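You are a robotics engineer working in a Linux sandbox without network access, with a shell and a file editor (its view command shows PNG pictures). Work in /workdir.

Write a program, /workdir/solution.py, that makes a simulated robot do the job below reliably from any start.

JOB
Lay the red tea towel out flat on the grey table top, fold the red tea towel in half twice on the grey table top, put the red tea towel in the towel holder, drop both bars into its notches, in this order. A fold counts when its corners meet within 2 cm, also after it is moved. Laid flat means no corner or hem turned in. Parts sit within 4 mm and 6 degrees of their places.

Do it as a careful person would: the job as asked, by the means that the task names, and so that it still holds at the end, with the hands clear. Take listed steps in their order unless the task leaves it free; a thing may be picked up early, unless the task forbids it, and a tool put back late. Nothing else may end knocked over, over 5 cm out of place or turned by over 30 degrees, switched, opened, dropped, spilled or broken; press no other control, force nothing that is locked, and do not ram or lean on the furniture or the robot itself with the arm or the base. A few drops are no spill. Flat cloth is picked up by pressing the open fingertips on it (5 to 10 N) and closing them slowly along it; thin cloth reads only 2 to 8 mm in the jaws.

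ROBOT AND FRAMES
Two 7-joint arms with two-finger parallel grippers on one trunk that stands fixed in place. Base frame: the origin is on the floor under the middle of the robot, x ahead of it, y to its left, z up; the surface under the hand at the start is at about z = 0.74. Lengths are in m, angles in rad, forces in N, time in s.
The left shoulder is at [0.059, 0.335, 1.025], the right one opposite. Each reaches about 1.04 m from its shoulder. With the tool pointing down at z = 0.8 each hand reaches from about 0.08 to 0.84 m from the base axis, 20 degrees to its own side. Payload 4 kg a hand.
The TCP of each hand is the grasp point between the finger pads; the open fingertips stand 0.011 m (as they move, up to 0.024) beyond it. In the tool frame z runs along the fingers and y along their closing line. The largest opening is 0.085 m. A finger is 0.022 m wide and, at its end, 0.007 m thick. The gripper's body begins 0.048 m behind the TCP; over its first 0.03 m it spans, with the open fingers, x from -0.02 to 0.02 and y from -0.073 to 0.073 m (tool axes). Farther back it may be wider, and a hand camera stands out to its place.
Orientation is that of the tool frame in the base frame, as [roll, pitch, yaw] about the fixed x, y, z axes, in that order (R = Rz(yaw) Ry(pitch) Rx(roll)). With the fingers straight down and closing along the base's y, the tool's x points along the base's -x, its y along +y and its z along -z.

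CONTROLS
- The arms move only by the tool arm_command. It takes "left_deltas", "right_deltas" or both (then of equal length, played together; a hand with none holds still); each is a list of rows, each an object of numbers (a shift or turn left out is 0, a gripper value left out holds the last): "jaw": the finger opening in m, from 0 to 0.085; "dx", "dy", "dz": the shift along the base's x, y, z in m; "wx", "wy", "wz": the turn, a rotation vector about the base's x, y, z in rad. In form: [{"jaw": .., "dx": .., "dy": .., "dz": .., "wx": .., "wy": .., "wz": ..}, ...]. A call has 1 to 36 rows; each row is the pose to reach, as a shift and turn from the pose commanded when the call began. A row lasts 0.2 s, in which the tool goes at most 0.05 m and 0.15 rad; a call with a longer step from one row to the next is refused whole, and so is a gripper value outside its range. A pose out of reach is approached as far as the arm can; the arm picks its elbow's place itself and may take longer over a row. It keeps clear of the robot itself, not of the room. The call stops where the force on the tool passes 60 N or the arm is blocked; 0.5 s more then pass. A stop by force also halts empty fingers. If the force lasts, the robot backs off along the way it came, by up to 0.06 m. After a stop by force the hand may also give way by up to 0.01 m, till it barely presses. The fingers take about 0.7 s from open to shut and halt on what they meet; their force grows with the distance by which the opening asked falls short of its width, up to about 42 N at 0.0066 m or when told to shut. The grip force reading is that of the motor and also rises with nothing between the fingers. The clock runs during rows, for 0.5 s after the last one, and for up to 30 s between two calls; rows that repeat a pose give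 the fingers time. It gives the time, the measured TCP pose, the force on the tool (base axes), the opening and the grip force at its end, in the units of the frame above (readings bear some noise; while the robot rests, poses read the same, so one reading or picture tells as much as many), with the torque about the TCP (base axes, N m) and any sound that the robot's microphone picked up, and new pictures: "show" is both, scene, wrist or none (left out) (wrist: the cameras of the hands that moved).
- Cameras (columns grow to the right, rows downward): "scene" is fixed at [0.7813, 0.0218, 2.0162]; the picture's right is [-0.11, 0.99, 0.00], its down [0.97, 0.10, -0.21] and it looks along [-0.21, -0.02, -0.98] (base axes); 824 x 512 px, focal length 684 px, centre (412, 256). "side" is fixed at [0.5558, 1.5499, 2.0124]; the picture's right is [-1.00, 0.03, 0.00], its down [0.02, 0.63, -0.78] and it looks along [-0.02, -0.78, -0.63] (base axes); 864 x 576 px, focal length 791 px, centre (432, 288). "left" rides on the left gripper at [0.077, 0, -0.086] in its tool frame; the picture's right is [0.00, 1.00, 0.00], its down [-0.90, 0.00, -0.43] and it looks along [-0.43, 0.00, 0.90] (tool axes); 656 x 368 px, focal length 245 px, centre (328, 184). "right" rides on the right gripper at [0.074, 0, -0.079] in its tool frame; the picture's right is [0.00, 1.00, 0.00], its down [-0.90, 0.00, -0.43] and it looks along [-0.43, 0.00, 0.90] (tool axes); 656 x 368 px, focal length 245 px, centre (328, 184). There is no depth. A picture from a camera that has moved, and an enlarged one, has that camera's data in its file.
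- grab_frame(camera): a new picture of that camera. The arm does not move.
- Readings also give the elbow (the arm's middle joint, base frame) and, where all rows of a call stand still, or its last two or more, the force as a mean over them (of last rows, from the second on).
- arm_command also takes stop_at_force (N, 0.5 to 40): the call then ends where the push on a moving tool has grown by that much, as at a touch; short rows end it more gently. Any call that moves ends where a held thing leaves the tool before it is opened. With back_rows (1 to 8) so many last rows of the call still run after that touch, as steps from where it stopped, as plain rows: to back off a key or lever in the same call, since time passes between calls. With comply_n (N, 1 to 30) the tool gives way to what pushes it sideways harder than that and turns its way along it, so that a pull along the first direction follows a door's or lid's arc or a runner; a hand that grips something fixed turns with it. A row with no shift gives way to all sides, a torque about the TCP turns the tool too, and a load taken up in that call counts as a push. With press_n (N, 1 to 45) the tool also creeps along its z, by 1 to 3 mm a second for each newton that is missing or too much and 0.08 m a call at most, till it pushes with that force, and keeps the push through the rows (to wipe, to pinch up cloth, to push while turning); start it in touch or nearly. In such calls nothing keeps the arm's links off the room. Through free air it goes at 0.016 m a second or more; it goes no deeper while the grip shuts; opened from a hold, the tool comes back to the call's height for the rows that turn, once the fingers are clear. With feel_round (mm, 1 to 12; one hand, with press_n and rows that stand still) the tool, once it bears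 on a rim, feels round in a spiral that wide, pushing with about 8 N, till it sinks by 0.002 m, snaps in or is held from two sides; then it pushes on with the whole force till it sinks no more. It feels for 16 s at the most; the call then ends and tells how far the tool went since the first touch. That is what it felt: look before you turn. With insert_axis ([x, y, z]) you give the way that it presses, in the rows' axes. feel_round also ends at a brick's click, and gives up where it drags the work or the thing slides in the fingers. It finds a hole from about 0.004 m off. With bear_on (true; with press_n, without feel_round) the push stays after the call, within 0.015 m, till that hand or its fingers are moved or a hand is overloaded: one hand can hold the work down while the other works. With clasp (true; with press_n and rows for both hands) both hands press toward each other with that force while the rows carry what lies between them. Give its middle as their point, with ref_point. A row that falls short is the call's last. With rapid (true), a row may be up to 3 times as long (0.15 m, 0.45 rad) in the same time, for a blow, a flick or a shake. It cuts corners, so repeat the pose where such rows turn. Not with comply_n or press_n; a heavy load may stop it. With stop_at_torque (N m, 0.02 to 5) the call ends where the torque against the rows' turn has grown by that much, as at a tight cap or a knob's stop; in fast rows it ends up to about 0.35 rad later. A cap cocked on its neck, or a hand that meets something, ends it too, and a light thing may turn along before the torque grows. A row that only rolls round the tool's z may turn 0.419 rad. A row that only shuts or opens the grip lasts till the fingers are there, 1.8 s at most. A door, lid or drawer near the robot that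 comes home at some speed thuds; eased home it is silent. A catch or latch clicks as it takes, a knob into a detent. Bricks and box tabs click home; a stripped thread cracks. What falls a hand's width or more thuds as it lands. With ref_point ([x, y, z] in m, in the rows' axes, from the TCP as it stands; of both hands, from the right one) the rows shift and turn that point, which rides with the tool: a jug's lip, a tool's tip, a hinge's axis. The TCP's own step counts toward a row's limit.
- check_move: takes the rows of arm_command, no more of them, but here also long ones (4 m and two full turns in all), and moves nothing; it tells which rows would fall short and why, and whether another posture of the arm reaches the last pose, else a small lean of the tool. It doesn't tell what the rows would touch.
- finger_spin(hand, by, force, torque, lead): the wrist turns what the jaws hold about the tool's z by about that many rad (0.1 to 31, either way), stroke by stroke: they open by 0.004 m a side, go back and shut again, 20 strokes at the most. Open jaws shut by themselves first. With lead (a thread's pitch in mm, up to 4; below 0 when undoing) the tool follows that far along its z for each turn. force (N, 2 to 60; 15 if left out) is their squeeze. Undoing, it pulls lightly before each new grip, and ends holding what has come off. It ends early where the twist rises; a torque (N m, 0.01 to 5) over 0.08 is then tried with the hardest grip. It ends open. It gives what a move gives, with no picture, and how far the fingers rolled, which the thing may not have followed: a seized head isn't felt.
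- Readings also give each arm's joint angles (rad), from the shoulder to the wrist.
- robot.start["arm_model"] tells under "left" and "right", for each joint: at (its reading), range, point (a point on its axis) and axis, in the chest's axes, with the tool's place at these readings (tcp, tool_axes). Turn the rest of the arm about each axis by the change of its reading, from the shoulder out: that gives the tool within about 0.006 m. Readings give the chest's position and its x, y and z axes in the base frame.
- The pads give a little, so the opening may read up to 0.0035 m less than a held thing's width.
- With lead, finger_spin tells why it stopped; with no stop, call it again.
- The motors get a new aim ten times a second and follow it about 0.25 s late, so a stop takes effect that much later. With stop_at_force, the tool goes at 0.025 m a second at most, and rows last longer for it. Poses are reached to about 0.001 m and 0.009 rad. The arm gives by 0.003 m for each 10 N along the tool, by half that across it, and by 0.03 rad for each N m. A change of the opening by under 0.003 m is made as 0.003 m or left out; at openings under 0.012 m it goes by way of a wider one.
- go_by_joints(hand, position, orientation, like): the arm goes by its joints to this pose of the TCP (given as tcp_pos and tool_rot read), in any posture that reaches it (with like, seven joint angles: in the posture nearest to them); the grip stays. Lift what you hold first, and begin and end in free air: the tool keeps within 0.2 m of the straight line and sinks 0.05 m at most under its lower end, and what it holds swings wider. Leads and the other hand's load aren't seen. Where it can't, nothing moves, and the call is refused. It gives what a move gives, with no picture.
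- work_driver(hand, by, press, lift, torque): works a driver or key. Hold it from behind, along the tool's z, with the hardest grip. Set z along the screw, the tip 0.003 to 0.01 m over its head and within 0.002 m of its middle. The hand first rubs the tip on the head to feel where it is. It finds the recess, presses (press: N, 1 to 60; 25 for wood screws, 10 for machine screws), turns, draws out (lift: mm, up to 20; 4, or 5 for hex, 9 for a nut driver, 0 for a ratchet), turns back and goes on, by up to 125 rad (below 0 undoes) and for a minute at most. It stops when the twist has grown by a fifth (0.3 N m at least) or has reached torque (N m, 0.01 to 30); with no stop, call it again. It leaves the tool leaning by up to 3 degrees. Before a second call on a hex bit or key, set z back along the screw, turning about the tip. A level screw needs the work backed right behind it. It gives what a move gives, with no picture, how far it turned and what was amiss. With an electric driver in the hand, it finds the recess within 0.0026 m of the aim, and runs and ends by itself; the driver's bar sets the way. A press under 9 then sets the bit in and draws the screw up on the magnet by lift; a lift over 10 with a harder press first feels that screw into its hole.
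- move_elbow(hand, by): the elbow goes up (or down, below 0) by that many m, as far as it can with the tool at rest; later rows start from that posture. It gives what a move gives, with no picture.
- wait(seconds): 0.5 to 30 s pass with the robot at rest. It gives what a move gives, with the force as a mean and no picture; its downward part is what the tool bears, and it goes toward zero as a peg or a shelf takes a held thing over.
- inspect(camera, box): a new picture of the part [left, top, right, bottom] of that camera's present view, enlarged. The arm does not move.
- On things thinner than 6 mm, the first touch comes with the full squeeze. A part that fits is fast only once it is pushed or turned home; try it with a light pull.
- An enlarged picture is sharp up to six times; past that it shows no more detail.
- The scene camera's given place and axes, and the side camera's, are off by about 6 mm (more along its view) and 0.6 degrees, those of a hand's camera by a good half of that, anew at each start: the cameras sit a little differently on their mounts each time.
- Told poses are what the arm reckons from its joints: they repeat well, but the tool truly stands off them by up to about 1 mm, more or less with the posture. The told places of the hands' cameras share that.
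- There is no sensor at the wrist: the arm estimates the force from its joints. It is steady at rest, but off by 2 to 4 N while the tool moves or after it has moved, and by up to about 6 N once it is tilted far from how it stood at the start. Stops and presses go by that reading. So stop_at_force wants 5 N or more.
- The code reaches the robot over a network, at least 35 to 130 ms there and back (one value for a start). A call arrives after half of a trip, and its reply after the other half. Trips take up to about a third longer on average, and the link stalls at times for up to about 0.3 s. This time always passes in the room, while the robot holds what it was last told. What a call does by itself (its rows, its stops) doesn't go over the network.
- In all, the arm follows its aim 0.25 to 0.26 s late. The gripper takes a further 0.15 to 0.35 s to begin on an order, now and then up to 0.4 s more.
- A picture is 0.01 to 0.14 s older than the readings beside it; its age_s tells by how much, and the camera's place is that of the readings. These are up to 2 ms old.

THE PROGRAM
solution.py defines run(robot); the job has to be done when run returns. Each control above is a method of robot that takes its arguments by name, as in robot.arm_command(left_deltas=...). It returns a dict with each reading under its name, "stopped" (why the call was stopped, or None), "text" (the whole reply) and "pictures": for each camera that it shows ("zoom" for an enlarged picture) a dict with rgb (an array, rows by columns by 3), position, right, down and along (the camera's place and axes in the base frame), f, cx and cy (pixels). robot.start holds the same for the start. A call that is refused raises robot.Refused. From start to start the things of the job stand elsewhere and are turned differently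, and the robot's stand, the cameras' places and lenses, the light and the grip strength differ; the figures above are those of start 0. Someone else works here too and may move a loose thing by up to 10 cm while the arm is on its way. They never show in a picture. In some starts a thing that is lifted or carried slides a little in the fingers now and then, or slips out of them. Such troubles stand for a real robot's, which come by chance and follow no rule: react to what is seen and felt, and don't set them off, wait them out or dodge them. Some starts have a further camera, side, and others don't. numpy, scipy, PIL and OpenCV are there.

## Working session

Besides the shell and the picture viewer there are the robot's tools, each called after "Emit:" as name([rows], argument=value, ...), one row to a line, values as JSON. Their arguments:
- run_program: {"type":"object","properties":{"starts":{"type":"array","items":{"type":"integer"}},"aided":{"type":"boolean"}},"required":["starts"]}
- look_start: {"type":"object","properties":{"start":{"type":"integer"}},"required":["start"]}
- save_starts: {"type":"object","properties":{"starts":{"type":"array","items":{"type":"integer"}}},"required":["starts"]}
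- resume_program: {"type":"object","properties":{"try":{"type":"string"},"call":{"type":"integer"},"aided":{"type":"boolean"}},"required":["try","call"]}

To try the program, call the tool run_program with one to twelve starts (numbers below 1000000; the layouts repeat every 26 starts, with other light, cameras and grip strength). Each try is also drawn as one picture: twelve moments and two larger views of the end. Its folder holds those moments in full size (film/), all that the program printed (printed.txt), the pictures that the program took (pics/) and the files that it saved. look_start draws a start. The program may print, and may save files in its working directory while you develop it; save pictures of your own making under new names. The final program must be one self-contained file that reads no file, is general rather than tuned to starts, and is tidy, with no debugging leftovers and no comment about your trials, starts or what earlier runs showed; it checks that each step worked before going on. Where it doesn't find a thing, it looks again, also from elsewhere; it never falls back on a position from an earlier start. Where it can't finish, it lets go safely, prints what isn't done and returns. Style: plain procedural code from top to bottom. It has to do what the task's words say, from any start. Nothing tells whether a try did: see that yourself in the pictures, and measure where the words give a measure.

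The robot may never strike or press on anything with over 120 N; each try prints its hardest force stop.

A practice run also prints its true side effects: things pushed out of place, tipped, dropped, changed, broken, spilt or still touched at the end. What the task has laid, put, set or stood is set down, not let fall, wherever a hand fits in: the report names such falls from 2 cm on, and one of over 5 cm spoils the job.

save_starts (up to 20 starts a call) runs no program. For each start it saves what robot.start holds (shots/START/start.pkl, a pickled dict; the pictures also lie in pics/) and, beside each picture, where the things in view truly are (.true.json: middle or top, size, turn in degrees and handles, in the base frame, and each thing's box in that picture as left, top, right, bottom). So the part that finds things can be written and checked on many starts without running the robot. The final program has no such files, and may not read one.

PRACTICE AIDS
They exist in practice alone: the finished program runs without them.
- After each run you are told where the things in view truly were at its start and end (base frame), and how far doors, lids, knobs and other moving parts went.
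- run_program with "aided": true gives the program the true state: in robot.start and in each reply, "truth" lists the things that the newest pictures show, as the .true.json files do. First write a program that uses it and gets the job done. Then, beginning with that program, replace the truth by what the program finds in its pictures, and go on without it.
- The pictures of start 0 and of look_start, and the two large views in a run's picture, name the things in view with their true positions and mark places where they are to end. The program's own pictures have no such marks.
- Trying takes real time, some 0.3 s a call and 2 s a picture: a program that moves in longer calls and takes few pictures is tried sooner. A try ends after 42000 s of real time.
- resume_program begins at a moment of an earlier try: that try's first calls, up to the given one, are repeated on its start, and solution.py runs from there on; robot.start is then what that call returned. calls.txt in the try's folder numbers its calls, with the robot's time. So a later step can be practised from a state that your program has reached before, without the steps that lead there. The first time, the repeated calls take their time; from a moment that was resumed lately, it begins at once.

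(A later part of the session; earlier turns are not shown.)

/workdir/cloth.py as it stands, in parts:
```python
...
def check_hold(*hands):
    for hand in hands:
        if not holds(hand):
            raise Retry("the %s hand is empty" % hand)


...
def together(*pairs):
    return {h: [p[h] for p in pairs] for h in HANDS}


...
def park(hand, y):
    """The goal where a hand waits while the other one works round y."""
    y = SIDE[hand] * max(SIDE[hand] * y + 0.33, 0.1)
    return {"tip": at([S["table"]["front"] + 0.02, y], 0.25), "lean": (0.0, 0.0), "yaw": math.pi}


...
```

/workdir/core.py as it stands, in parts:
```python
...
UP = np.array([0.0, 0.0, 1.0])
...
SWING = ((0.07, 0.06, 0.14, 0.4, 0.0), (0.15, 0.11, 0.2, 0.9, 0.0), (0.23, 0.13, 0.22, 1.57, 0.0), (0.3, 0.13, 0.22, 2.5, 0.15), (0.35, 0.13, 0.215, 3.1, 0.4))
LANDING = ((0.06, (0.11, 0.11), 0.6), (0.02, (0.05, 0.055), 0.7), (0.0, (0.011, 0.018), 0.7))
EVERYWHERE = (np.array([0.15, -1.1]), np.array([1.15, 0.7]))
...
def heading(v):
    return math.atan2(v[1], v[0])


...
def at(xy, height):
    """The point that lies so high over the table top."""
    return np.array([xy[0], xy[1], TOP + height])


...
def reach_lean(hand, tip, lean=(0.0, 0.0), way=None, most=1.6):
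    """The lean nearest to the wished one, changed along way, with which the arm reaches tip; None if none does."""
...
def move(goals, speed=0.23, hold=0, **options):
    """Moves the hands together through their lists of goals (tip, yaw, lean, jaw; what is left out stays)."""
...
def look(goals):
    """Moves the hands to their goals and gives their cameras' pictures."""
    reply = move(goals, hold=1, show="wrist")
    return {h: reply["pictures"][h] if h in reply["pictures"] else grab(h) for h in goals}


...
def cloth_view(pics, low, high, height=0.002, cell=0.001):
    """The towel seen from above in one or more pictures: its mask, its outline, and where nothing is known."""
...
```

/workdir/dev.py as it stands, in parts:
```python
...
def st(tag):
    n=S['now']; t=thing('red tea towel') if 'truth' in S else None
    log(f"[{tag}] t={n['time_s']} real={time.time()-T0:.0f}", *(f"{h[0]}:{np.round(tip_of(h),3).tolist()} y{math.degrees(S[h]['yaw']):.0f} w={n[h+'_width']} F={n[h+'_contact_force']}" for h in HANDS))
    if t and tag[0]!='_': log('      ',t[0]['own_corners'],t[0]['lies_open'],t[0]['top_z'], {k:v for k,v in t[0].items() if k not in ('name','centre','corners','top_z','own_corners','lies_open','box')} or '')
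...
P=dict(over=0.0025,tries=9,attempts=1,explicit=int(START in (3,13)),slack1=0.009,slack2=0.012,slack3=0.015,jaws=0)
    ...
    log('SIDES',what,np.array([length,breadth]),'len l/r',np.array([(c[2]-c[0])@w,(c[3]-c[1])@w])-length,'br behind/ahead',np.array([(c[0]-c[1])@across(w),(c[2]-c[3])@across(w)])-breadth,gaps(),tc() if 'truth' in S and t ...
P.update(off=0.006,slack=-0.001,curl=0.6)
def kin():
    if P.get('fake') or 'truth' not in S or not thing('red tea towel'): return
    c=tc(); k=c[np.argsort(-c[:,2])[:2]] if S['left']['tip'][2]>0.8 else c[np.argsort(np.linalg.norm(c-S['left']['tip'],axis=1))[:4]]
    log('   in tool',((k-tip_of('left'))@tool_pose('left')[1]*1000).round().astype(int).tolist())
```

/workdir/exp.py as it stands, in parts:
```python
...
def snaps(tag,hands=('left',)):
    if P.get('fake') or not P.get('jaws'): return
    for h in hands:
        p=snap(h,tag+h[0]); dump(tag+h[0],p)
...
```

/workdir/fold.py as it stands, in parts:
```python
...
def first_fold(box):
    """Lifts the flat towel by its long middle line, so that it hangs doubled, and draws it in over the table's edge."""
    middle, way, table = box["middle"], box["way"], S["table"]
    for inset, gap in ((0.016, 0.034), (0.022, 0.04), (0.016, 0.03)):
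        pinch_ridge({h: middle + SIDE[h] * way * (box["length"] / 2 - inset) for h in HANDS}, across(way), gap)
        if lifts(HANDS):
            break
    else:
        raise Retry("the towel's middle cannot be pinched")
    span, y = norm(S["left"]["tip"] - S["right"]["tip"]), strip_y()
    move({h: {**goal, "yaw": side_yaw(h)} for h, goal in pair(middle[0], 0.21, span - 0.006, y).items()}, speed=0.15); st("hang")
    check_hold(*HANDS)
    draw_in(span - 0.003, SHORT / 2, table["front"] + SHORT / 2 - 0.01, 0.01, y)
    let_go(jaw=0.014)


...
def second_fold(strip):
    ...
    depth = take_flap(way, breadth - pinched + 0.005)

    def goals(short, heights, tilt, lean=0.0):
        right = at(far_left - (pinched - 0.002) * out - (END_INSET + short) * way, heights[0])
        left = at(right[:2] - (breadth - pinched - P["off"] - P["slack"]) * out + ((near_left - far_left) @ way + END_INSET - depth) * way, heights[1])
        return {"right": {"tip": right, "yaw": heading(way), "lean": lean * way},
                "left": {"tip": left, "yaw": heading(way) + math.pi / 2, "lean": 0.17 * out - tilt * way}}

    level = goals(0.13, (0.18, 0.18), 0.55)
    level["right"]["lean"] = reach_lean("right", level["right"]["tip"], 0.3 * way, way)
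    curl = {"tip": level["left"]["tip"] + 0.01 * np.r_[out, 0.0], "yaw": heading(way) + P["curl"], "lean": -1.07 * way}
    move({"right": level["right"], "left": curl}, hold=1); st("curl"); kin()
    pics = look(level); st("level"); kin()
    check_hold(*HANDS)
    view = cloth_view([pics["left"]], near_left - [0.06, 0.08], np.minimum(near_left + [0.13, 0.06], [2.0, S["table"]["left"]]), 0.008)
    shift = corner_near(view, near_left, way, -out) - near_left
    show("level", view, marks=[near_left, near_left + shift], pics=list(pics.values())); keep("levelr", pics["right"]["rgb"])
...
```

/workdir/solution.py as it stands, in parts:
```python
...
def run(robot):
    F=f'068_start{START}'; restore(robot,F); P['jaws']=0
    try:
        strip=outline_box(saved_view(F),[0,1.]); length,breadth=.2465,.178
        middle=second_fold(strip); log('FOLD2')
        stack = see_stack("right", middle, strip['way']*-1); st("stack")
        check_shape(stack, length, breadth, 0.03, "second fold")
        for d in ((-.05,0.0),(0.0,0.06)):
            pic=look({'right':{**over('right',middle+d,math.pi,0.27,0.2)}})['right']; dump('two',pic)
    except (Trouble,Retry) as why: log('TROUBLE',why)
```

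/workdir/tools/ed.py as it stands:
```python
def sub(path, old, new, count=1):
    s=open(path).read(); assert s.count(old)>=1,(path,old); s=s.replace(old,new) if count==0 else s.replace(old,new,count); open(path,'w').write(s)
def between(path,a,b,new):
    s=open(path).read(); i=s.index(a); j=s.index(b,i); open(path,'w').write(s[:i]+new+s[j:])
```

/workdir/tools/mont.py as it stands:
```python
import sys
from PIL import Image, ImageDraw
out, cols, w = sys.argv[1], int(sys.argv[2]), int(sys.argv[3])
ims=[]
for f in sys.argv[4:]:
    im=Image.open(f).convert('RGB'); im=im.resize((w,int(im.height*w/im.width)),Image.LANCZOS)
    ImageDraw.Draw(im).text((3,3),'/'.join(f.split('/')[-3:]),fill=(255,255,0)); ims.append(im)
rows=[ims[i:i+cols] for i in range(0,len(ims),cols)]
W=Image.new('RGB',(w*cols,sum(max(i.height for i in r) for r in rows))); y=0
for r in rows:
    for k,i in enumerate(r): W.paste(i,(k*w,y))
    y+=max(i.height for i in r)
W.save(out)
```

View /tmp/m.jpg

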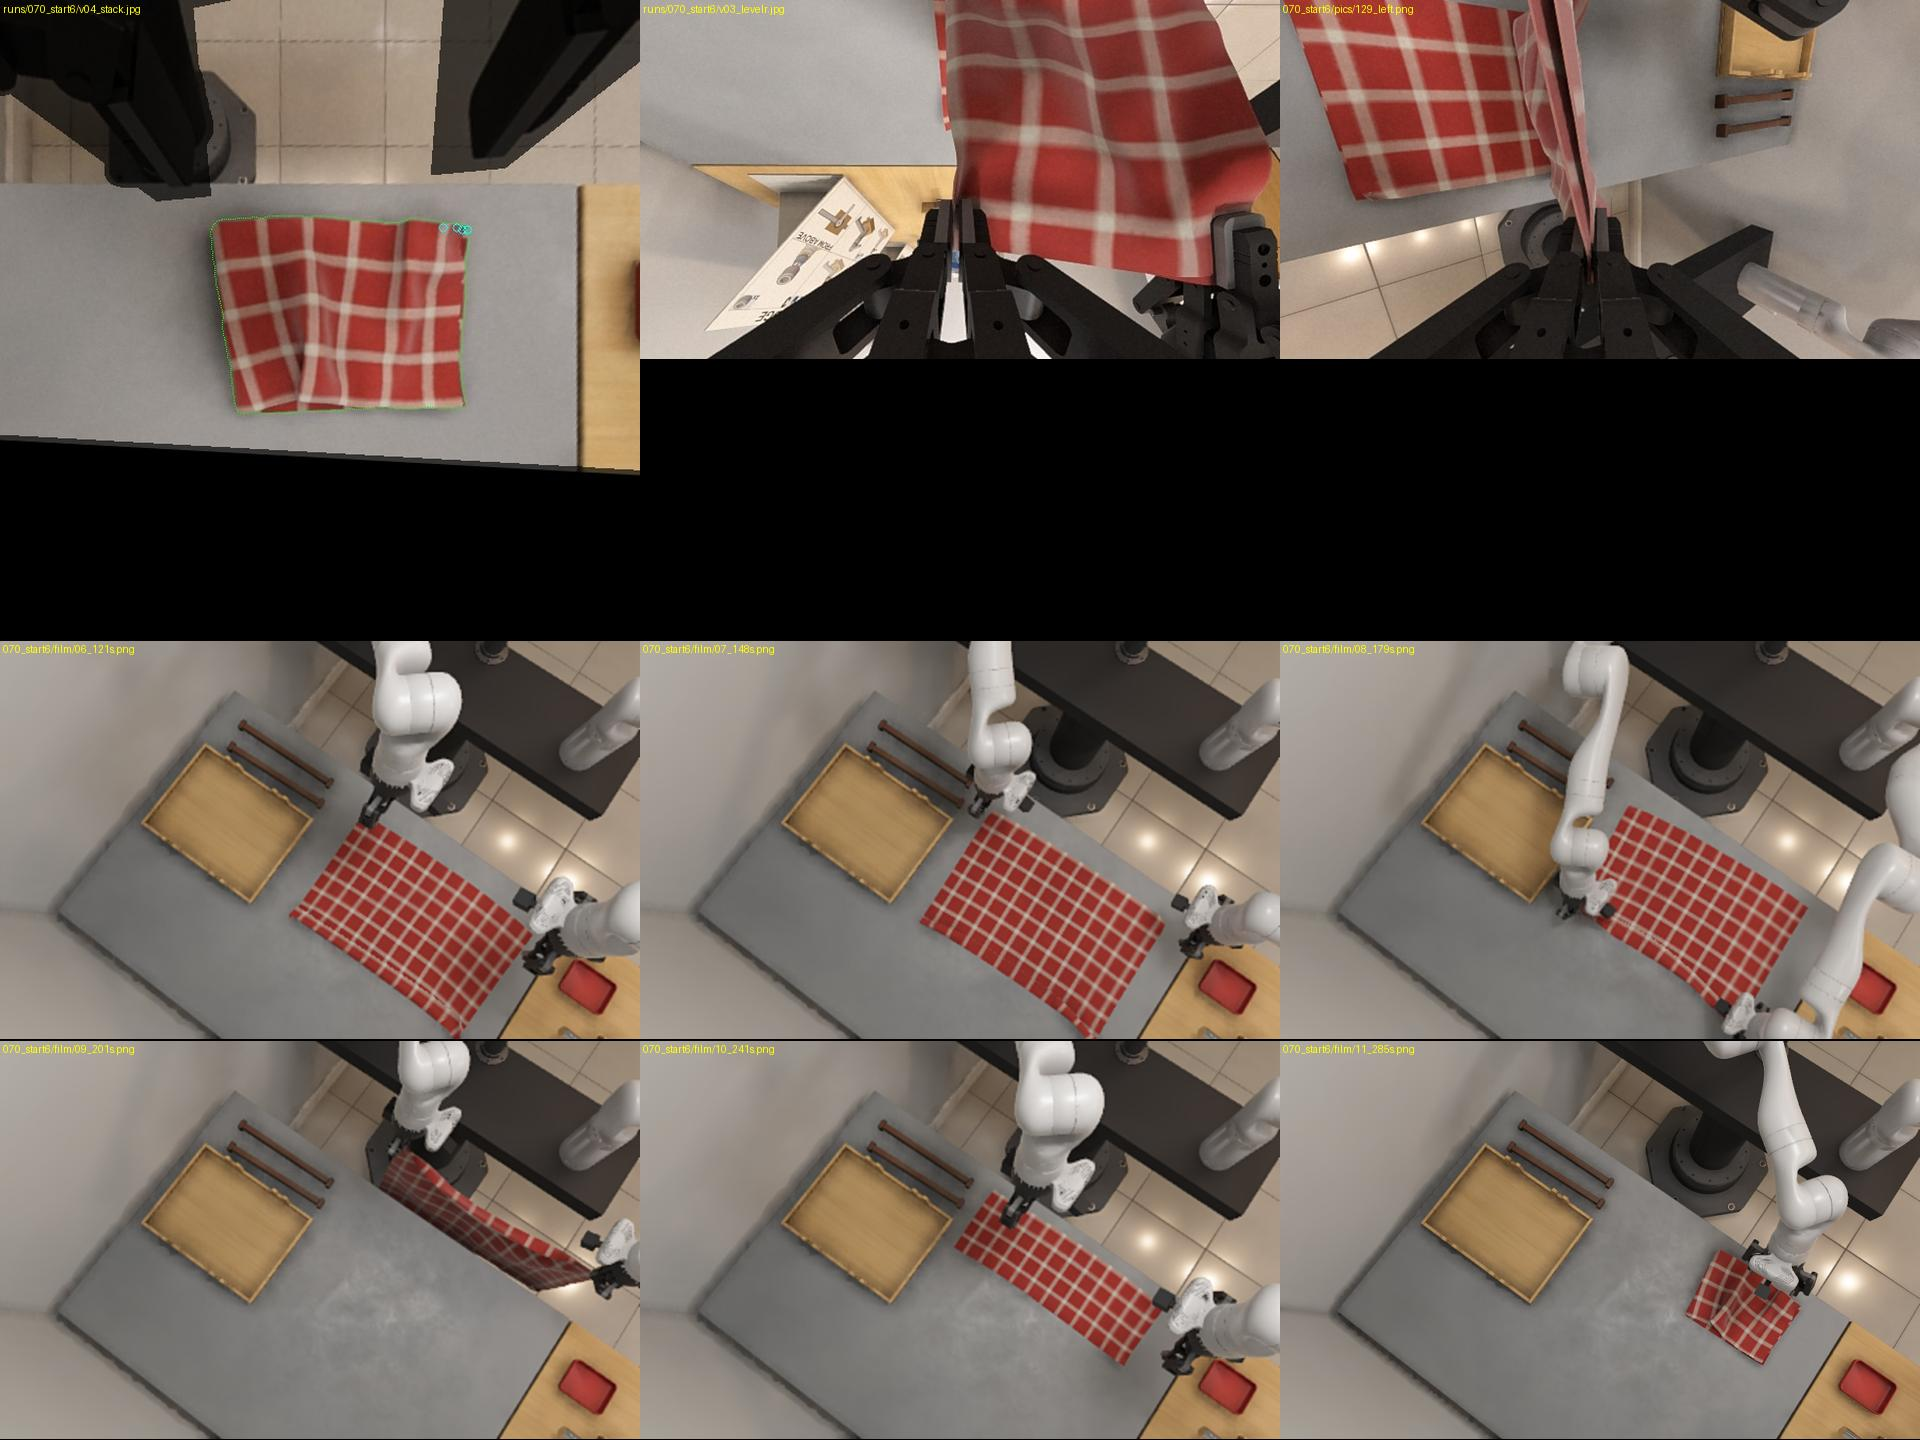

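```bash
cd /workdir; cat > /tmp/e.py <<'EOF'
exec(open('tools/ed.py').read())
between('fold.py','    level = goals(0.13','    check_hold(*HANDS)\n    view = cloth_view([pics["left"]]','''    back = [goals(short, (height, height - 0.01), 1.15, 0.3) for short, height in ((0.2, 0.215), (0.32, 0.15))]
    for leg in back:
        leg["left"].update(tip=leg["left"]["tip"] + 0.011 * np.r_[out, 0.0], yaw=heading(way) + P["curl"], lean=-P["tilt"] * way)
    move(together(*back), speed=0.15, hold=1); st("curl"); kin(); snaps("curl", HANDS)
    check_hold(*HANDS)
    pics = look(together(goals(0.24, (0.21, 0.2), 0.8, 0.3), goals(0.13, (0.18, 0.18), 0.55, 0.3))); st("level"); kin()
''')
sub('fold.py','''        return {"right": {"tip": right, "yaw": heading(way), "lean": lean * way},''','''        return {"right": {"tip": right, "yaw": heading(way), "lean": reach_lean("right", right, lean * way, way) if lean else (0.0, 0.0)},''')
EOF
python3 /tmp/e.py; sed -i 's/^P.update(off=0.006,slack=-0.001,curl=0.6)/P.update(off=0.006,slack=-0.001,curl=0.1,tilt=1.15)/' dev.py;  sed -n '/^def second_fold/,/^def see_stack/p' fold.py; python3 tools/fake.py fold; sed -i "s/P\['jaws'\]=0/P['jaws']=0/; /for d in/d; /dump('two'/d" solution.py; cat solution.py
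```

```text
def second_fold(strip):
    """Carries the right end of the doubled towel over in both hands and lays it on the left end; gives the middle of the stack."""
    way, out = strip["way"], -across(strip["way"])
    near_right, far_right, near_left, far_left = corners_of(strip)
    pinched = take_end(far_right, way)
    breadth = (far_right - near_right) @ out
    depth = take_flap(way, breadth - pinched + 0.005)

    def goals(short, heights, tilt, lean=0.0):
        right = at(far_left - (pinched - 0.002) * out - (END_INSET + short) * way, heights[0])
        left = at(right[:2] - (breadth - pinched - P["off"] - P["slack"]) * out + ((near_left - far_left) @ way + END_INSET - depth) * way, heights[1])
        return {"right": {"tip": right, "yaw": heading(way), "lean": reach_lean("right", right, lean * way, way) if lean else (0.0, 0.0)},
                "left": {"tip": left, "yaw": heading(way) + math.pi / 2, "lean": 0.17 * out - tilt * way}}

    back = [goals(short, (height, height - 0.01), 1.15, 0.3) for short, height in ((0.2, 0.215), (0.32, 0.15))]
    for leg in back:
        leg["left"].update(tip=leg["left"]["tip"] + 0.011 * np.r_[out, 0.0], yaw=heading(way) + P["curl"], lean=-P["tilt"] * way)
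    move(together(*back), speed=0.15, hold=1); st("curl"); kin(); snaps("curl", HANDS)
    check_hold(*HANDS)
    pics = look(together(goals(0.24, (0.21, 0.2), 0.8, 0.3), goals(0.13, (0.18, 0.18), 0.55, 0.3))); st("level"); kin()
    check_hold(*HANDS)
    view = cloth_view([pics["left"]], near_left - [0.06, 0.08], np.minimum(near_left + [0.13, 0.06], [2.0, S["table"]["left"]]), 0.008)
    shift = corner_near(view, near_left, way, -out) - near_left
    show("level", view, marks=[near_left, near_left + shift], pics=list(pics.values())); keep("levelr", pics["right"]["rgb"])
    near_left, far_left, depth = near_left + shift, far_left + shift, held_depth(pics["right"], depth)
    log("shift", shift, near_left, "depth", depth)
    move(together(*(goals(short - P["over"], heights, tilt) for short, heights, tilt in LANDING)), speed=0.1); st("landed"); kin()
    check_hold(*HANDS)
    left, right, ahead, aside = S["left"]["tip"], S["right"]["tip"], np.r_[way, 0.0], np.r_[out, 0.0]
    move({"left": [{"jaw": 0.022, "tip": left + 0.006 * UP}, {}, {}, {}, {"tip": left + 0.04 * ahead + 0.012 * UP}, {"tip": at(left + 0.06 * ahead, 0.1)}, park("left", near_left[1] - 0.1)],
          "right": [{"jaw": 0.012, "tip": right + 0.004 * aside + 0.001 * UP}, {}, {}, {}, {"tip": at(right + 0.004 * aside, 0.05)}, {"tip": at(right - 0.03 * ahead, 0.12)}]})
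    st("free")
    return (near_left + far_left) / 2 - way * strip["length"] / 4


def see_stack(hand, middle, way, base=0.0):
(0.578, 0.026) sv:e1 f1: K:g49 f2:g38 lk: in:[([0.001, -0.104], 0)] fb:
(0.678, -0.424) sv: f1: K:g49e1 f2:g34FLIP lk:FLIP in:FLIP[([0.002, -0.105], 1)] fb:[l5 0.01]e3d6[('   winding', 'left', np.float64(0.2585162462883437), np.float64(3.141592653589793)), ('   winding', 'left', np.float64(0.09791020753447155), np.float64(3.141592653589793))]
(0.578, -0.374) sv: f1: K:g49 f2:g34 lk: in:[([0.0, -0.101], 0)] fb:
(0.678, 0.026) sv: f1: K:g49 f2:g38 lk: in:w37[([0.003, -0.103], 2)] fb:
(0.778, 0.026) sv: f1: K:g49 f2:g36 lk: in:w30[([0.003, -0.102], 2)] fb:
(0.578, -0.174) sv: f1:[l4 0.10] K:g49 f2:g32 lk: in:[([0.001, -0.104], 0)] fb:
(0.728, -0.324) sv: f1: K:g49e1 f2:g34e2 lk: in:[([0.002, -0.104], 1)] fb:
(0.728, -0.024) sv: f1: K:g49 f2:g34 lk: in:[([0.003, -0.102], 2)] fb:
(0.628, -0.024) sv:e2 f1: K:g49 f2:g37 lk: in:[([0.002, -0.105], 1)] fb:
(0.678, -0.074) sv:[r7 0.09]e1d5 f1: K:g49 f2:g38 lk: in:[([0.003, -0.103], 2)] fb:
(0.578, -0.274) sv: f1: K:g49 f2:g34 lk: in:[([0.001, -0.101], 0)] fb:
(0.778, -0.224) sv: f1: K:g49e1 f2:g34 lk: in:[([0.003, -0.102], 2)] fb:
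(0.628, -0.224) sv: f1: K:g49 f2:g34 lk: in:[([0.002, -0.105], 1)] fb:
(0.778, -0.124) sv: f1: K:g49 f2:g31 lk: in:[([0.003, -0.102], 2)] fb:
for f in ('core','find','cloth','fold','bars','main','dev','exp'): exec(open(f'/workdir/{f}.py').read())
def run(robot):
    F=f'068_start{START}'; restore(robot,F); P['jaws']=0
    try:
        strip=outline_box(saved_view(F),[0,1.]); length,breadth=.2465,.178
        middle=second_fold(strip); log('FOLD2')
        stack = see_stack("right", middle, strip['way']*-1); st("stack")
        check_shape(stack, length, breadth, 0.03, "second fold")
    except (Trouble,Retry) as why: log('TROUBLE',why)
```

Emit:
resume_program(try="068_start0", call=72, aided=true)

```text
start 0: the program ran to its end; ended at 254 s after 15 calls; force stops 0; side effects: none; picture: runs/071_start0/film.png
truly, at the start (base frame, m): red tea towel middle [0.424, 0.136, 0.764], its own corners [[0.403, 0.217, 0.745], [0.323, 0.13, 0.741], [0.355, 0.019, 0.758], [0.584, 0.217, 0.746]], 20% lying open; grey table top top [0.578, 0.026, 0.74], turned -90.0 degrees; towel holder top [0.518, -0.274, 0.748], turned -90.0 degrees; dark wooden bar middle [0.284, -0.263, 0.751], turned -5.0 degrees; dark wooden bar middle [0.341, -0.274, 0.751], turned -180.0 degrees; towel holder middle [0.518, -0.274, 0.77], turned -90.0 degrees
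truly, at the end (base frame, m): red tea towel middle [0.455, 0.312, 0.745], its own corners [[0.379, 0.432, 0.753], [0.378, 0.428, 0.742], [0.369, 0.421, 0.743], [0.369, 0.42, 0.741]], 25% lying open; grey table top top [0.578, 0.026, 0.74], turned -90.0 degrees; towel holder top [0.518, -0.274, 0.748], turned -90.0 degrees; dark wooden bar middle [0.284, -0.263, 0.751], turned -5.0 degrees; dark wooden bar middle [0.341, -0.274, 0.751], turned -180.0 degrees; tap handle middle [0.428, 0.774, 0.892], turned -90.0 degrees; ribbed cover nut middle [0.468, 0.774, 0.852], turned -90.0 degrees; scrap dish middle [0.343, 0.634, 0.751], turned -90.0 degrees; leaflet middle [0.746, 0.774, 0.873], turned -90.0 degrees
```

```bash
cd /workdir; for d in $(ls -d runs/* | tail -1); do echo == $d; grep -v -E '^(zone|mount|corner|depths|down|in K|FOLD)' $d/log.txt | cut -c1-165; done
```

```text
== runs/071_start0
box [0.454, 0.181] 89.9 0.495 0.1768 0.0071 0.0085 [0.002, 0.009, 0.003, 0.006] [0.503, 0.19] free 1.0
   elbow left 0.436 -0.2094 -0.215 3.2 None
[shut] t=218.9 real=88 l:[0.39, 0.515, 0.99] y180 w=0.0851 F=[-0.4, -0.4, -0.4] r:[0.528, -0.044, 0.743] y270 w=0.0053 F=[0.2, -0.4, 6.9]
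       [[0.378, -0.068, 0.741], [0.38, -0.056, 0.756], [0.373, 0.431, 0.743], [0.373, 0.43, 0.741]] 0.5 0.756 
flap K-guess [0.011, -0.011, -0.005] [-0.012, -0.001, -0.0] lean [-0.002, 0.4]
K K-guess [-0.003, -0.009, -0.003] [-0.006, 0.001, -0.005] lean [-0.002, 0.4]
[K] t=237.1 real=432 l:[0.388, 0.348, 0.808] y110 w=0.0023 F=[0.8, 0.8, 0.0] r:[0.395, 0.305, 0.954] y92 w=0.0023 F=[-1.2, -0.2, -1.0]
       [[0.382, 0.379, 0.807], [0.385, 0.369, 0.809], [0.371, 0.421, 0.743], [0.371, 0.421, 0.741]] 0.24 0.97 
[curl] t=240.3 real=488 l:[0.392, 0.084, 0.88] y97 w=0.0026 F=[10.3, 2.3, -2.4] r:[0.52, 0.09, 0.89] y90 w=0.0023 F=[-9.8, -0.1, -0.6]
       [[0.39, 0.115, 0.875], [0.392, 0.105, 0.879], [0.371, 0.421, 0.743], [0.371, 0.421, 0.741]] 0.36 0.914 
   in tool [[-10, -1, -19], [-17, 0, -26]]
[level] t=243.9 real=543 l:[0.376, 0.271, 0.921] y179 w=0.0023 F=[9.7, 0.9, -1.9] r:[0.525, 0.28, 0.92] y90 w=0.0023 F=[-9.3, -0.5, 0.5]
       [[0.36, 0.285, 0.942], [0.362, 0.282, 0.935], [0.371, 0.421, 0.743], [0.371, 0.421, 0.741]] 0.24 0.948 
   in tool [[-12, 1, -27], [-11, -1, -19]]
shift [0.0, -0.013] [0.371, 0.42] depth 0.032
[landed] t=247.1 real=589 l:[0.377, 0.39, 0.758] y180 w=0.0023 F=[10.7, 0.4, -1.1] r:[0.525, 0.4, 0.753] y90 w=0.0023 F=[-10.4, 0.0, 1.8]
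       [[0.362, 0.406, 0.776], [0.363, 0.402, 0.77], [0.371, 0.421, 0.743], [0.371, 0.421, 0.741]] 0.25 0.782 
   in tool [[-11, 0, -19], [-11, 0, -26], [-7, -33, -10], [-7, -34, -8]]
   off right 0.0092  []
[free] t=250.3 real=617 l:[0.385, 0.65, 0.991] y181 w=0.0224 F=[0.3, -1.2, 0.0] r:[0.534, 0.367, 0.858] y90 w=0.0125 F=[0.4, -0.5, -1.5]
       [[0.379, 0.432, 0.753], [0.378, 0.428, 0.742], [0.369, 0.421, 0.743], [0.369, 0.42, 0.741]] 0.25 0.774 
gaps [0.012, 0.002, 0.02, 0.011, 0.018, 0.012]
box [0.457, 0.31] -89.3 0.2373 0.1795 0.0063 0.0066 [0.009, 0.008, 0.006, 0.004] [0.246, 0.185] free 1.0
[stack] t=253.5 real=625 l:[0.385, 0.649, 0.99] y181 w=0.0224 F=[1.0, -2.1, 0.3] r:[0.432, 0.268, 0.949] y180 w=0.0851 F=[0.1, 0.6, -1.4]
       [[0.379, 0.432, 0.753], [0.378, 0.428, 0.742], [0.369, 0.421, 0.743], [0.369, 0.42, 0.741]] 0.25 0.774 
SIDES second fold [0.246, 0.178] len l/r [-0.014, -0.001] br behind/ahead [-0.001, 0.003] [0.012, 0.002, 0.02, 0.011, 0.018, 0.012] [[0.379, 0.432, 0.753], [0.378, 0
```

```bash
cd /workdir; ls -d runs/* | tail -4; cat solution.py; python3 tools/mont.py /tmp/m.jpg 3 640 runs/071_start0/v04_stack.jpg runs/071_start0/v03_levelr.jpg $(ls runs/071_start0/pics/*left.png | tail -1) runs/069_start0/v04_stack.jpg runs/069_start0/v03_levelr.jpg $(ls runs/069_start0/pics/*left.png | tail -1)
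```

```text
runs/068_start9
runs/069_start0
runs/070_start6
runs/071_start0
for f in ('core','find','cloth','fold','bars','main','dev','exp'): exec(open(f'/workdir/{f}.py').read())
def run(robot):
    F=f'068_start{START}'; restore(robot,F); P['jaws']=0
    try:
        strip=outline_box(saved_view(F),[0,1.]); length,breadth=.2465,.178
        middle=second_fold(strip); log('FOLD2')
        stack = see_stack("right", middle, strip['way']*-1); st("stack")
        check_shape(stack, length, breadth, 0.03, "second fold")
    except (Trouble,Retry) as why: log('TROUBLE',why)
```

View /tmp/m.jpg

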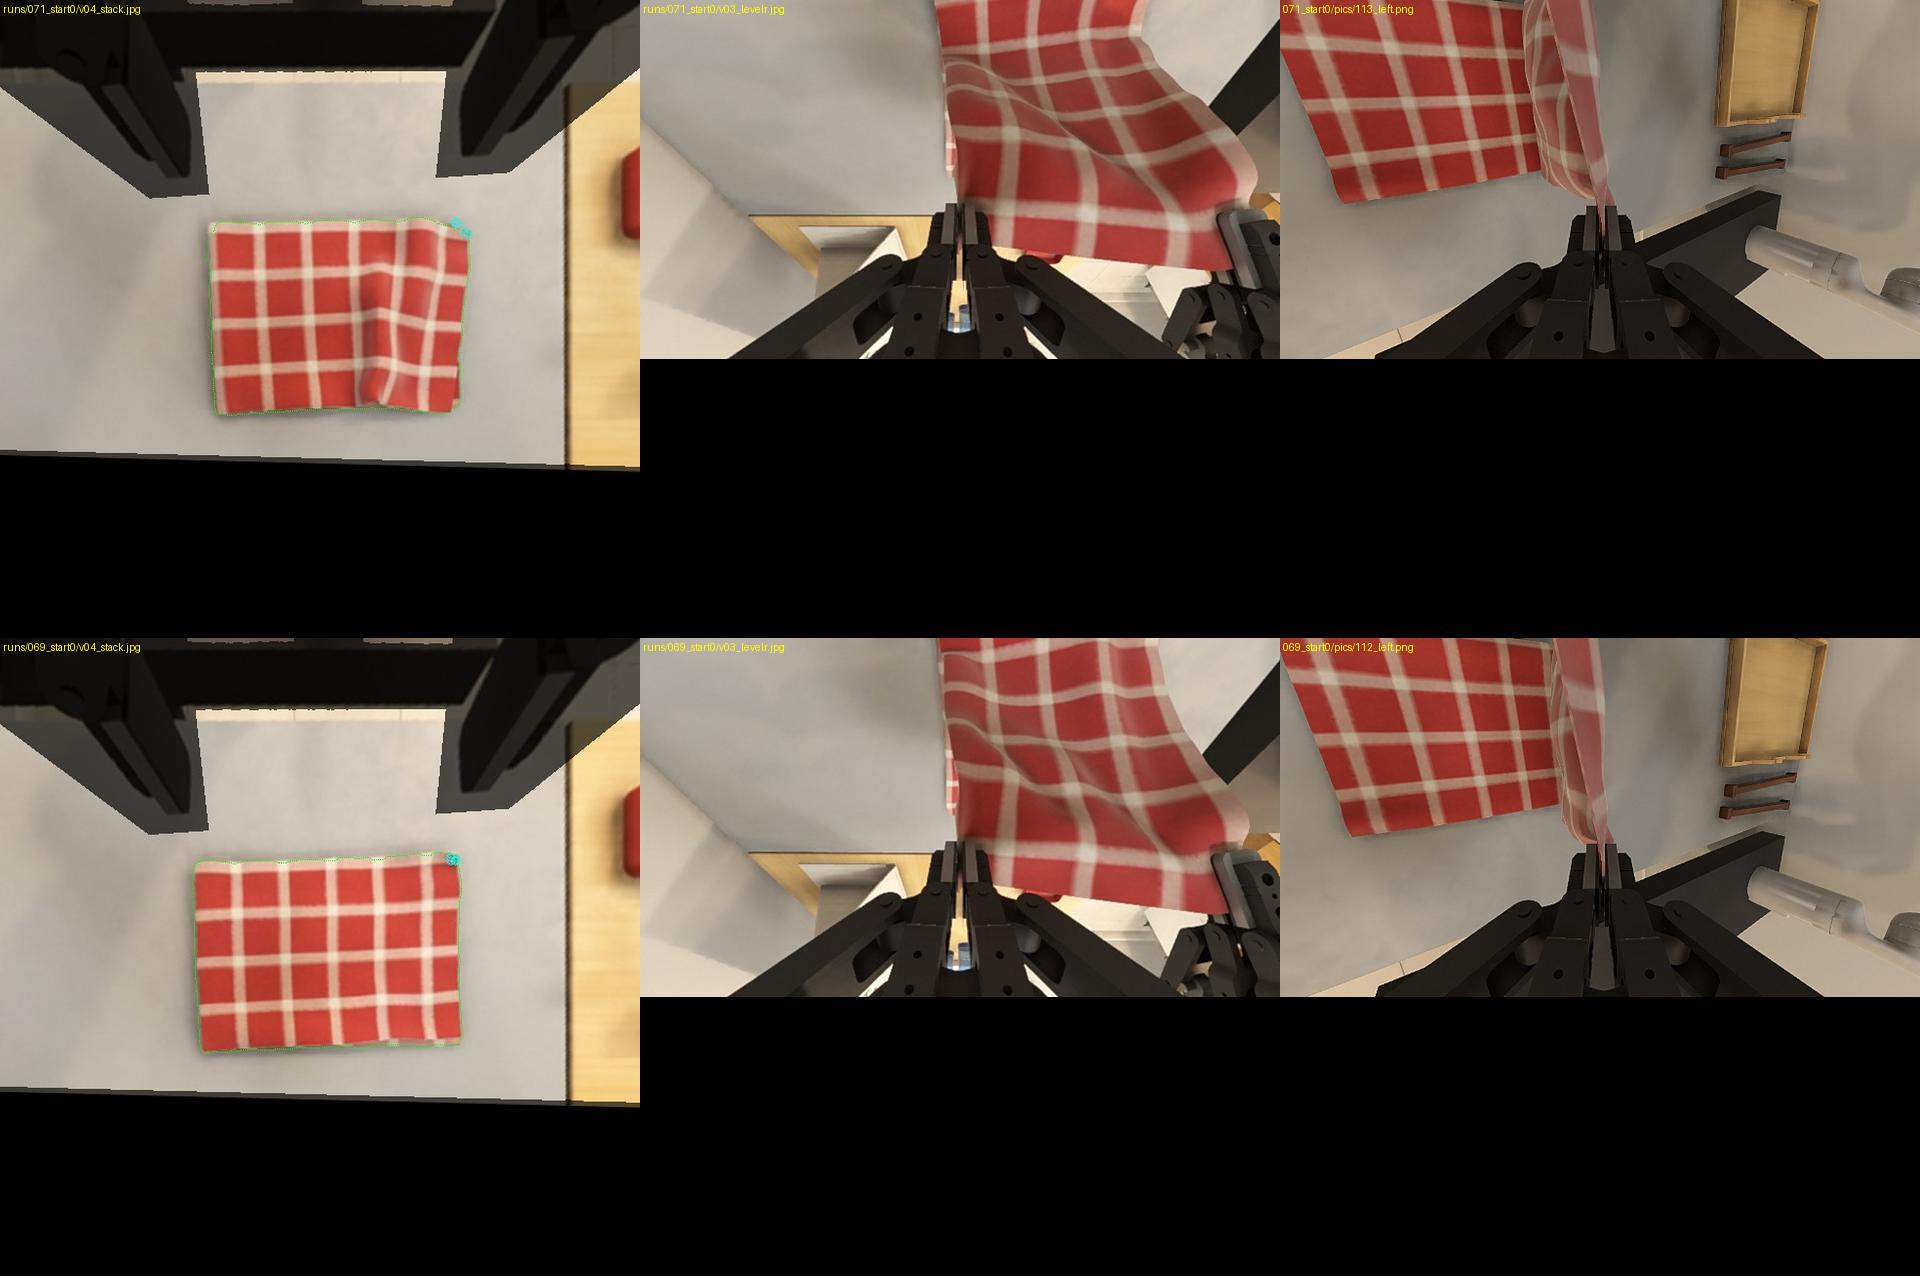

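```bash
cd /workdir; cat > /tmp/e.py <<'EOF'
exec(open('tools/ed.py').read())
sub('core.py','LANDING = ((0.06, (0.11, 0.11), 0.6), (0.02, (0.05, 0.055), 0.7), (0.0, (0.011, 0.018), 0.7))','LANDING = ((0.06, (0.065, 0.065), 0.65), (0.025, (0.032, 0.036), 0.7), (0.0, (0.011, 0.018), 0.7))')
between('fold.py','        left = at(right[:2] - (breadth','        return {"right": {"tip": right','''        left = at(near_left + 0.014 * out - (depth + short) * way, heights[1])
''')
sub('fold.py','((0.2, 0.215), (0.32, 0.15))]','((0.2, 0.2), (0.32, 0.145))]')
sub('fold.py','goals(0.24, (0.21, 0.2), 0.8, 0.3), goals(0.13, (0.18, 0.18), 0.55, 0.3)','goals(0.22, (0.175, 0.165), 0.8, 0.3), goals(0.13, (0.135, 0.13), 0.55, 0.3)')
between('fold.py','    move({"left": [{"jaw": 0.022, "tip": left + 0.006','    st("free")','''    move({"left": [{}, {}, {"jaw": 0.022, "tip": left + 0.006 * UP}, {}, {}, {}, {"tip": left + 0.04 * ahead + 0.012 * UP}, {"tip": at(left + 0.06 * ahead, 0.1)}, park("left", near_left[1] - 0.1)],
          "right": [{"jaw": 0.012, "tip": right + 0.002 * aside + 0.001 * UP}, {}, {}, {}, {}, {}, {"tip": at(right + 0.002 * aside, 0.05)}, {"tip": at(right - 0.03 * ahead, 0.12)}]})
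''')
EOF
python3 /tmp/e.py; python3 tools/fake.py fold | cut -c1-90
```

```text
(0.578, 0.026) sv:e1 f1: K:g49 f2:g37 lk: in:[([0.001, -0.104], 0)] fb:
(0.678, -0.424) sv: f1: K:g49e1 f2:g32FLIP lk:FLIP in:FLIP[([0.002, -0.105], 1)] fb:[l5 0.
(0.578, -0.374) sv: f1: K:g49 f2:g32[l4 0.10] lk: in:[([0.0, -0.101], 0)] fb:
(0.678, 0.026) sv: f1: K:g49 f2:g37 lk: in:w37[([0.003, -0.103], 2)] fb:
(0.778, 0.026) sv: f1: K:g49 f2:g31 lk: in:w30[([0.003, -0.102], 2)] fb:
(0.578, -0.174) sv: f1:[l4 0.10] K:g49 f2:g30 lk: in:[([0.001, -0.104], 0)] fb:
(0.728, -0.324) sv: f1: K:g49e1 f2:g32e3 lk: in:[([0.002, -0.104], 1)] fb:
(0.728, -0.024) sv: f1: K:g49 f2:g33 lk: in:[([0.003, -0.102], 2)] fb:
(0.628, -0.024) sv:e2 f1: K:g49 f2:g35 lk: in:[([0.002, -0.105], 1)] fb:
(0.678, -0.074) sv:[r7 0.09]e1d5 f1: K:g49 f2:g36 lk: in:[([0.003, -0.103], 2)] fb:
(0.578, -0.274) sv: f1: K:g49 f2:g32 lk: in:[([0.001, -0.101], 0)] fb:
(0.778, -0.224) sv: f1: K:g49e1 f2:g33 lk: in:[([0.003, -0.102], 2)] fb:
(0.628, -0.224) sv: f1: K:g49 f2:g31 lk: in:[([0.002, -0.105], 1)] fb:
(0.778, -0.124) sv: f1: K:g49 f2:g30 lk: in:[([0.003, -0.102], 2)] fb:
```

Emit:
resume_program(try="068_start0", call=72, aided=true)

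```text
start 0: the program ran to its end; ended at 253 s after 15 calls; force stops 0; side effects: none; picture: runs/072_start0/film.png
truly, at the start (base frame, m): red tea towel middle [0.424, 0.136, 0.764], its own corners [[0.403, 0.217, 0.745], [0.323, 0.13, 0.741], [0.355, 0.019, 0.758], [0.584, 0.217, 0.746]], 20% lying open; grey table top top [0.578, 0.026, 0.74], turned -90.0 degrees; towel holder top [0.518, -0.274, 0.748], turned -90.0 degrees; dark wooden bar middle [0.284, -0.263, 0.751], turned -5.0 degrees; dark wooden bar middle [0.341, -0.274, 0.751], turned -180.0 degrees; towel holder middle [0.518, -0.274, 0.77], turned -90.0 degrees
truly, at the end (base frame, m): red tea towel middle [0.457, 0.308, 0.744], its own corners [[0.371, 0.418, 0.758], [0.373, 0.417, 0.745], [0.369, 0.429, 0.743], [0.369, 0.428, 0.741]], 26% lying open; grey table top top [0.578, 0.026, 0.74], turned -90.0 degrees; towel holder top [0.518, -0.274, 0.748], turned -90.0 degrees; dark wooden bar middle [0.284, -0.263, 0.751], turned -5.0 degrees; dark wooden bar middle [0.341, -0.274, 0.751], turned -180.0 degrees; tap handle middle [0.428, 0.774, 0.892], turned -90.0 degrees; ribbed cover nut middle [0.468, 0.774, 0.852], turned -90.0 degrees; scrap dish middle [0.343, 0.634, 0.751], turned -90.0 degrees; leaflet middle [0.746, 0.774, 0.873], turned -90.0 degrees
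```

```bash
cd /workdir; for d in $(ls -d runs/* | tail -1); do echo == $d; grep -v -E '^(zone|mount|corner|depths|down|in K|FOLD)' $d/log.txt | cut -c1-165; python3 tools/mont.py /tmp/m.jpg 3 560 $d/v04_stack.jpg $d/v03_levelr.jpg $(ls $d/pics/*left.png | tail -1); done
```

```text
== runs/072_start0
box [0.454, 0.181] 89.9 0.495 0.1768 0.0071 0.0085 [0.002, 0.009, 0.003, 0.006] [0.503, 0.19] free 1.0
   elbow left 0.436 -0.2094 -0.215 3.0 None
[shut] t=218.6 real=76 l:[0.39, 0.515, 0.99] y180 w=0.0851 F=[1.2, -1.2, -0.2] r:[0.527, -0.044, 0.743] y270 w=0.005 F=[2.3, 0.1, 7.1]
       [[0.378, -0.068, 0.741], [0.38, -0.056, 0.756], [0.373, 0.431, 0.743], [0.373, 0.43, 0.741]] 0.5 0.756 
flap K-guess [0.014, -0.013, -0.005] [-0.01, -0.002, -0.0] lean [-0.002, 0.403]
K K-guess [-0.003, -0.013, -0.004] [-0.007, 0.0, -0.006] lean [-0.002, 0.403]
[K] t=235.6 real=271 l:[0.387, 0.347, 0.808] y110 w=0.0023 F=[1.2, 1.4, 0.1] r:[0.396, 0.305, 0.955] y92 w=0.0023 F=[-1.3, 1.0, -2.2]
       [[0.38, 0.378, 0.806], [0.384, 0.365, 0.808], [0.371, 0.421, 0.743], [0.371, 0.42, 0.741]] 0.24 0.971 
[curl] t=238.8 real=311 l:[0.399, 0.083, 0.876] y96 w=0.0023 F=[7.2, 1.4, -1.4] r:[0.522, 0.089, 0.885] y90 w=0.0023 F=[-6.1, -0.4, -1.9]
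       [[0.396, 0.114, 0.87], [0.398, 0.101, 0.874], [0.371, 0.421, 0.743], [0.371, 0.42, 0.741]] 0.37 0.911 
   in tool [[-9, -1, -16], [-18, 0, -26]]
[level] t=242.5 real=361 l:[0.384, 0.273, 0.87] y180 w=0.0023 F=[6.5, -0.7, -0.3] r:[0.527, 0.28, 0.875] y90 w=0.0026 F=[-4.3, 0.0, 0.3]
       [[0.363, 0.285, 0.89], [0.371, 0.281, 0.883], [0.371, 0.421, 0.743], [0.371, 0.42, 0.741]] 0.27 0.897 
   in tool [[-17, 1, -26], [-10, 0, -17]]
shift [0.001, -0.013] [0.372, 0.42] depth 0.0318
[landed] t=245.4 real=398 l:[0.386, 0.389, 0.758] y180 w=0.0023 F=[4.7, -0.1, -1.2] r:[0.529, 0.398, 0.754] y90 w=0.0023 F=[-2.1, 0.9, -0.3]
       [[0.366, 0.405, 0.776], [0.373, 0.4, 0.769], [0.372, 0.428, 0.743], [0.372, 0.427, 0.741]] 0.26 0.782 
   in tool [[-10, 0, -17], [-16, 1, -27], [-14, -39, -14], [-14, -38, -16]]
[free] t=249.8 real=429 l:[0.389, 0.651, 0.989] y180 w=0.0224 F=[0.0, -0.6, 0.6] r:[0.531, 0.368, 0.858] y90 w=0.0125 F=[-0.3, 1.8, -1.9]
       [[0.371, 0.418, 0.758], [0.373, 0.417, 0.745], [0.369, 0.429, 0.743], [0.369, 0.428, 0.741]] 0.26 0.758 
gaps [0.013, 0.002, 0.02, 0.013, 0.019, 0.012]
box [0.459, 0.307] -88.1 0.2473 0.1778 0.0037 0.0034 [0.004, 0.002, 0.003, 0.003] [0.25, 0.183] free 1.0
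[stack] t=253.0 real=437 l:[0.389, 0.651, 0.989] y180 w=0.0224 F=[-0.1, -1.4, 0.9] r:[0.432, 0.269, 0.949] y180 w=0.0851 F=[-1.9, -0.1, -0.9]
       [[0.371, 0.418, 0.758], [0.373, 0.417, 0.745], [0.369, 0.429, 0.743], [0.369, 0.428, 0.741]] 0.26 0.758 
SIDES second fold [0.246, 0.178] len l/r [0.001, 0.002] br behind/ahead [-0.001, 0.004] [0.013, 0.002, 0.02, 0.013, 0.019, 0.012] [[0.371, 0.418, 0.758], [0.373, 0.4
```

View /tmp/m.jpg

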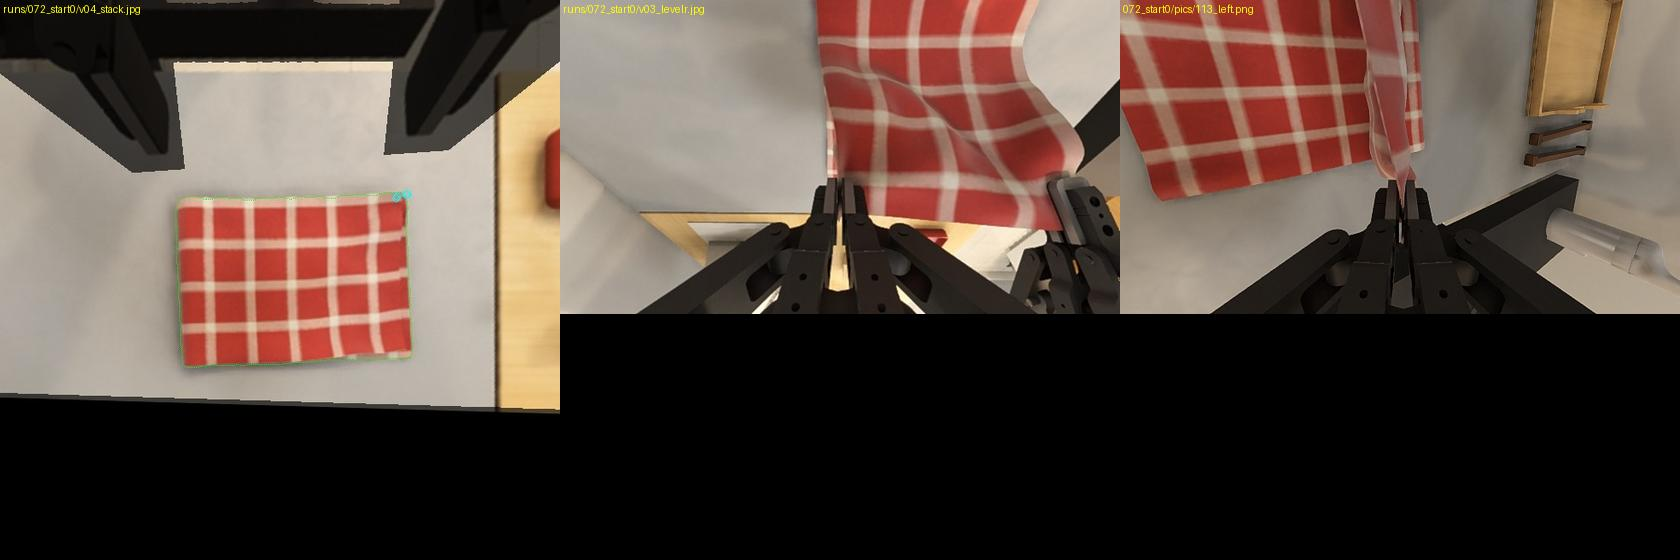

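```bash
cd /workdir; ls -d runs/* | tail -2; sed -n '/^def second_fold/,/^def see_stack/p' fold.py
```

```text
runs/071_start0
runs/072_start0
def second_fold(strip):
    """Carries the right end of the doubled towel over in both hands and lays it on the left end; gives the middle of the stack."""
    way, out = strip["way"], -across(strip["way"])
    near_right, far_right, near_left, far_left = corners_of(strip)
    pinched = take_end(far_right, way)
    breadth = (far_right - near_right) @ out
    depth = take_flap(way, breadth - pinched + 0.005)

    def goals(short, heights, tilt, lean=0.0):
        right = at(far_left - (pinched - 0.002) * out - (END_INSET + short) * way, heights[0])
        left = at(near_left + 0.014 * out - (depth + short) * way, heights[1])
        return {"right": {"tip": right, "yaw": heading(way), "lean": reach_lean("right", right, lean * way, way) if lean else (0.0, 0.0)},
                "left": {"tip": left, "yaw": heading(way) + math.pi / 2, "lean": 0.17 * out - tilt * way}}

    back = [goals(short, (height, height - 0.01), 1.15, 0.3) for short, height in ((0.2, 0.2), (0.32, 0.145))]
    for leg in back:
        leg["left"].update(tip=leg["left"]["tip"] + 0.011 * np.r_[out, 0.0], yaw=heading(way) + P["curl"], lean=-P["tilt"] * way)
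    move(together(*back), speed=0.15, hold=1); st("curl"); kin(); snaps("curl", HANDS)
    check_hold(*HANDS)
    pics = look(together(goals(0.22, (0.175, 0.165), 0.8, 0.3), goals(0.13, (0.135, 0.13), 0.55, 0.3))); st("level"); kin()
    check_hold(*HANDS)
    view = cloth_view([pics["left"]], near_left - [0.06, 0.08], np.minimum(near_left + [0.13, 0.06], [2.0, S["table"]["left"]]), 0.008)
    shift = corner_near(view, near_left, way, -out) - near_left
    show("level", view, marks=[near_left, near_left + shift], pics=list(pics.values())); keep("levelr", pics["right"]["rgb"])
    near_left, far_left, depth = near_left + shift, far_left + shift, held_depth(pics["right"], depth)
    log("shift", shift, near_left, "depth", depth)
    move(together(*(goals(short - P["over"], heights, tilt) for short, heights, tilt in LANDING)), speed=0.1); st("landed"); kin()
    check_hold(*HANDS)
    left, right, ahead, aside = S["left"]["tip"], S["right"]["tip"], np.r_[way, 0.0], np.r_[out, 0.0]
    move({"left": [{}, {}, {"jaw": 0.022, "tip": left + 0.006 * UP}, {}, {}, {}, {"tip": left + 0.04 * ahead + 0.012 * UP}, {"tip": at(left + 0.06 * ahead, 0.1)}, park("left", near_left[1] - 0.1)],
          "right": [{"jaw": 0.012, "tip": right + 0.002 * aside + 0.001 * UP}, {}, {}, {}, {}, {}, {"tip": at(right + 0.002 * aside, 0.05)}, {"tip": at(right - 0.03 * ahead, 0.12)}]})
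    st("free")
    return (near_left + far_left) / 2 - way * strip["length"] / 4


def see_stack(hand, middle, way, base=0.0):
```

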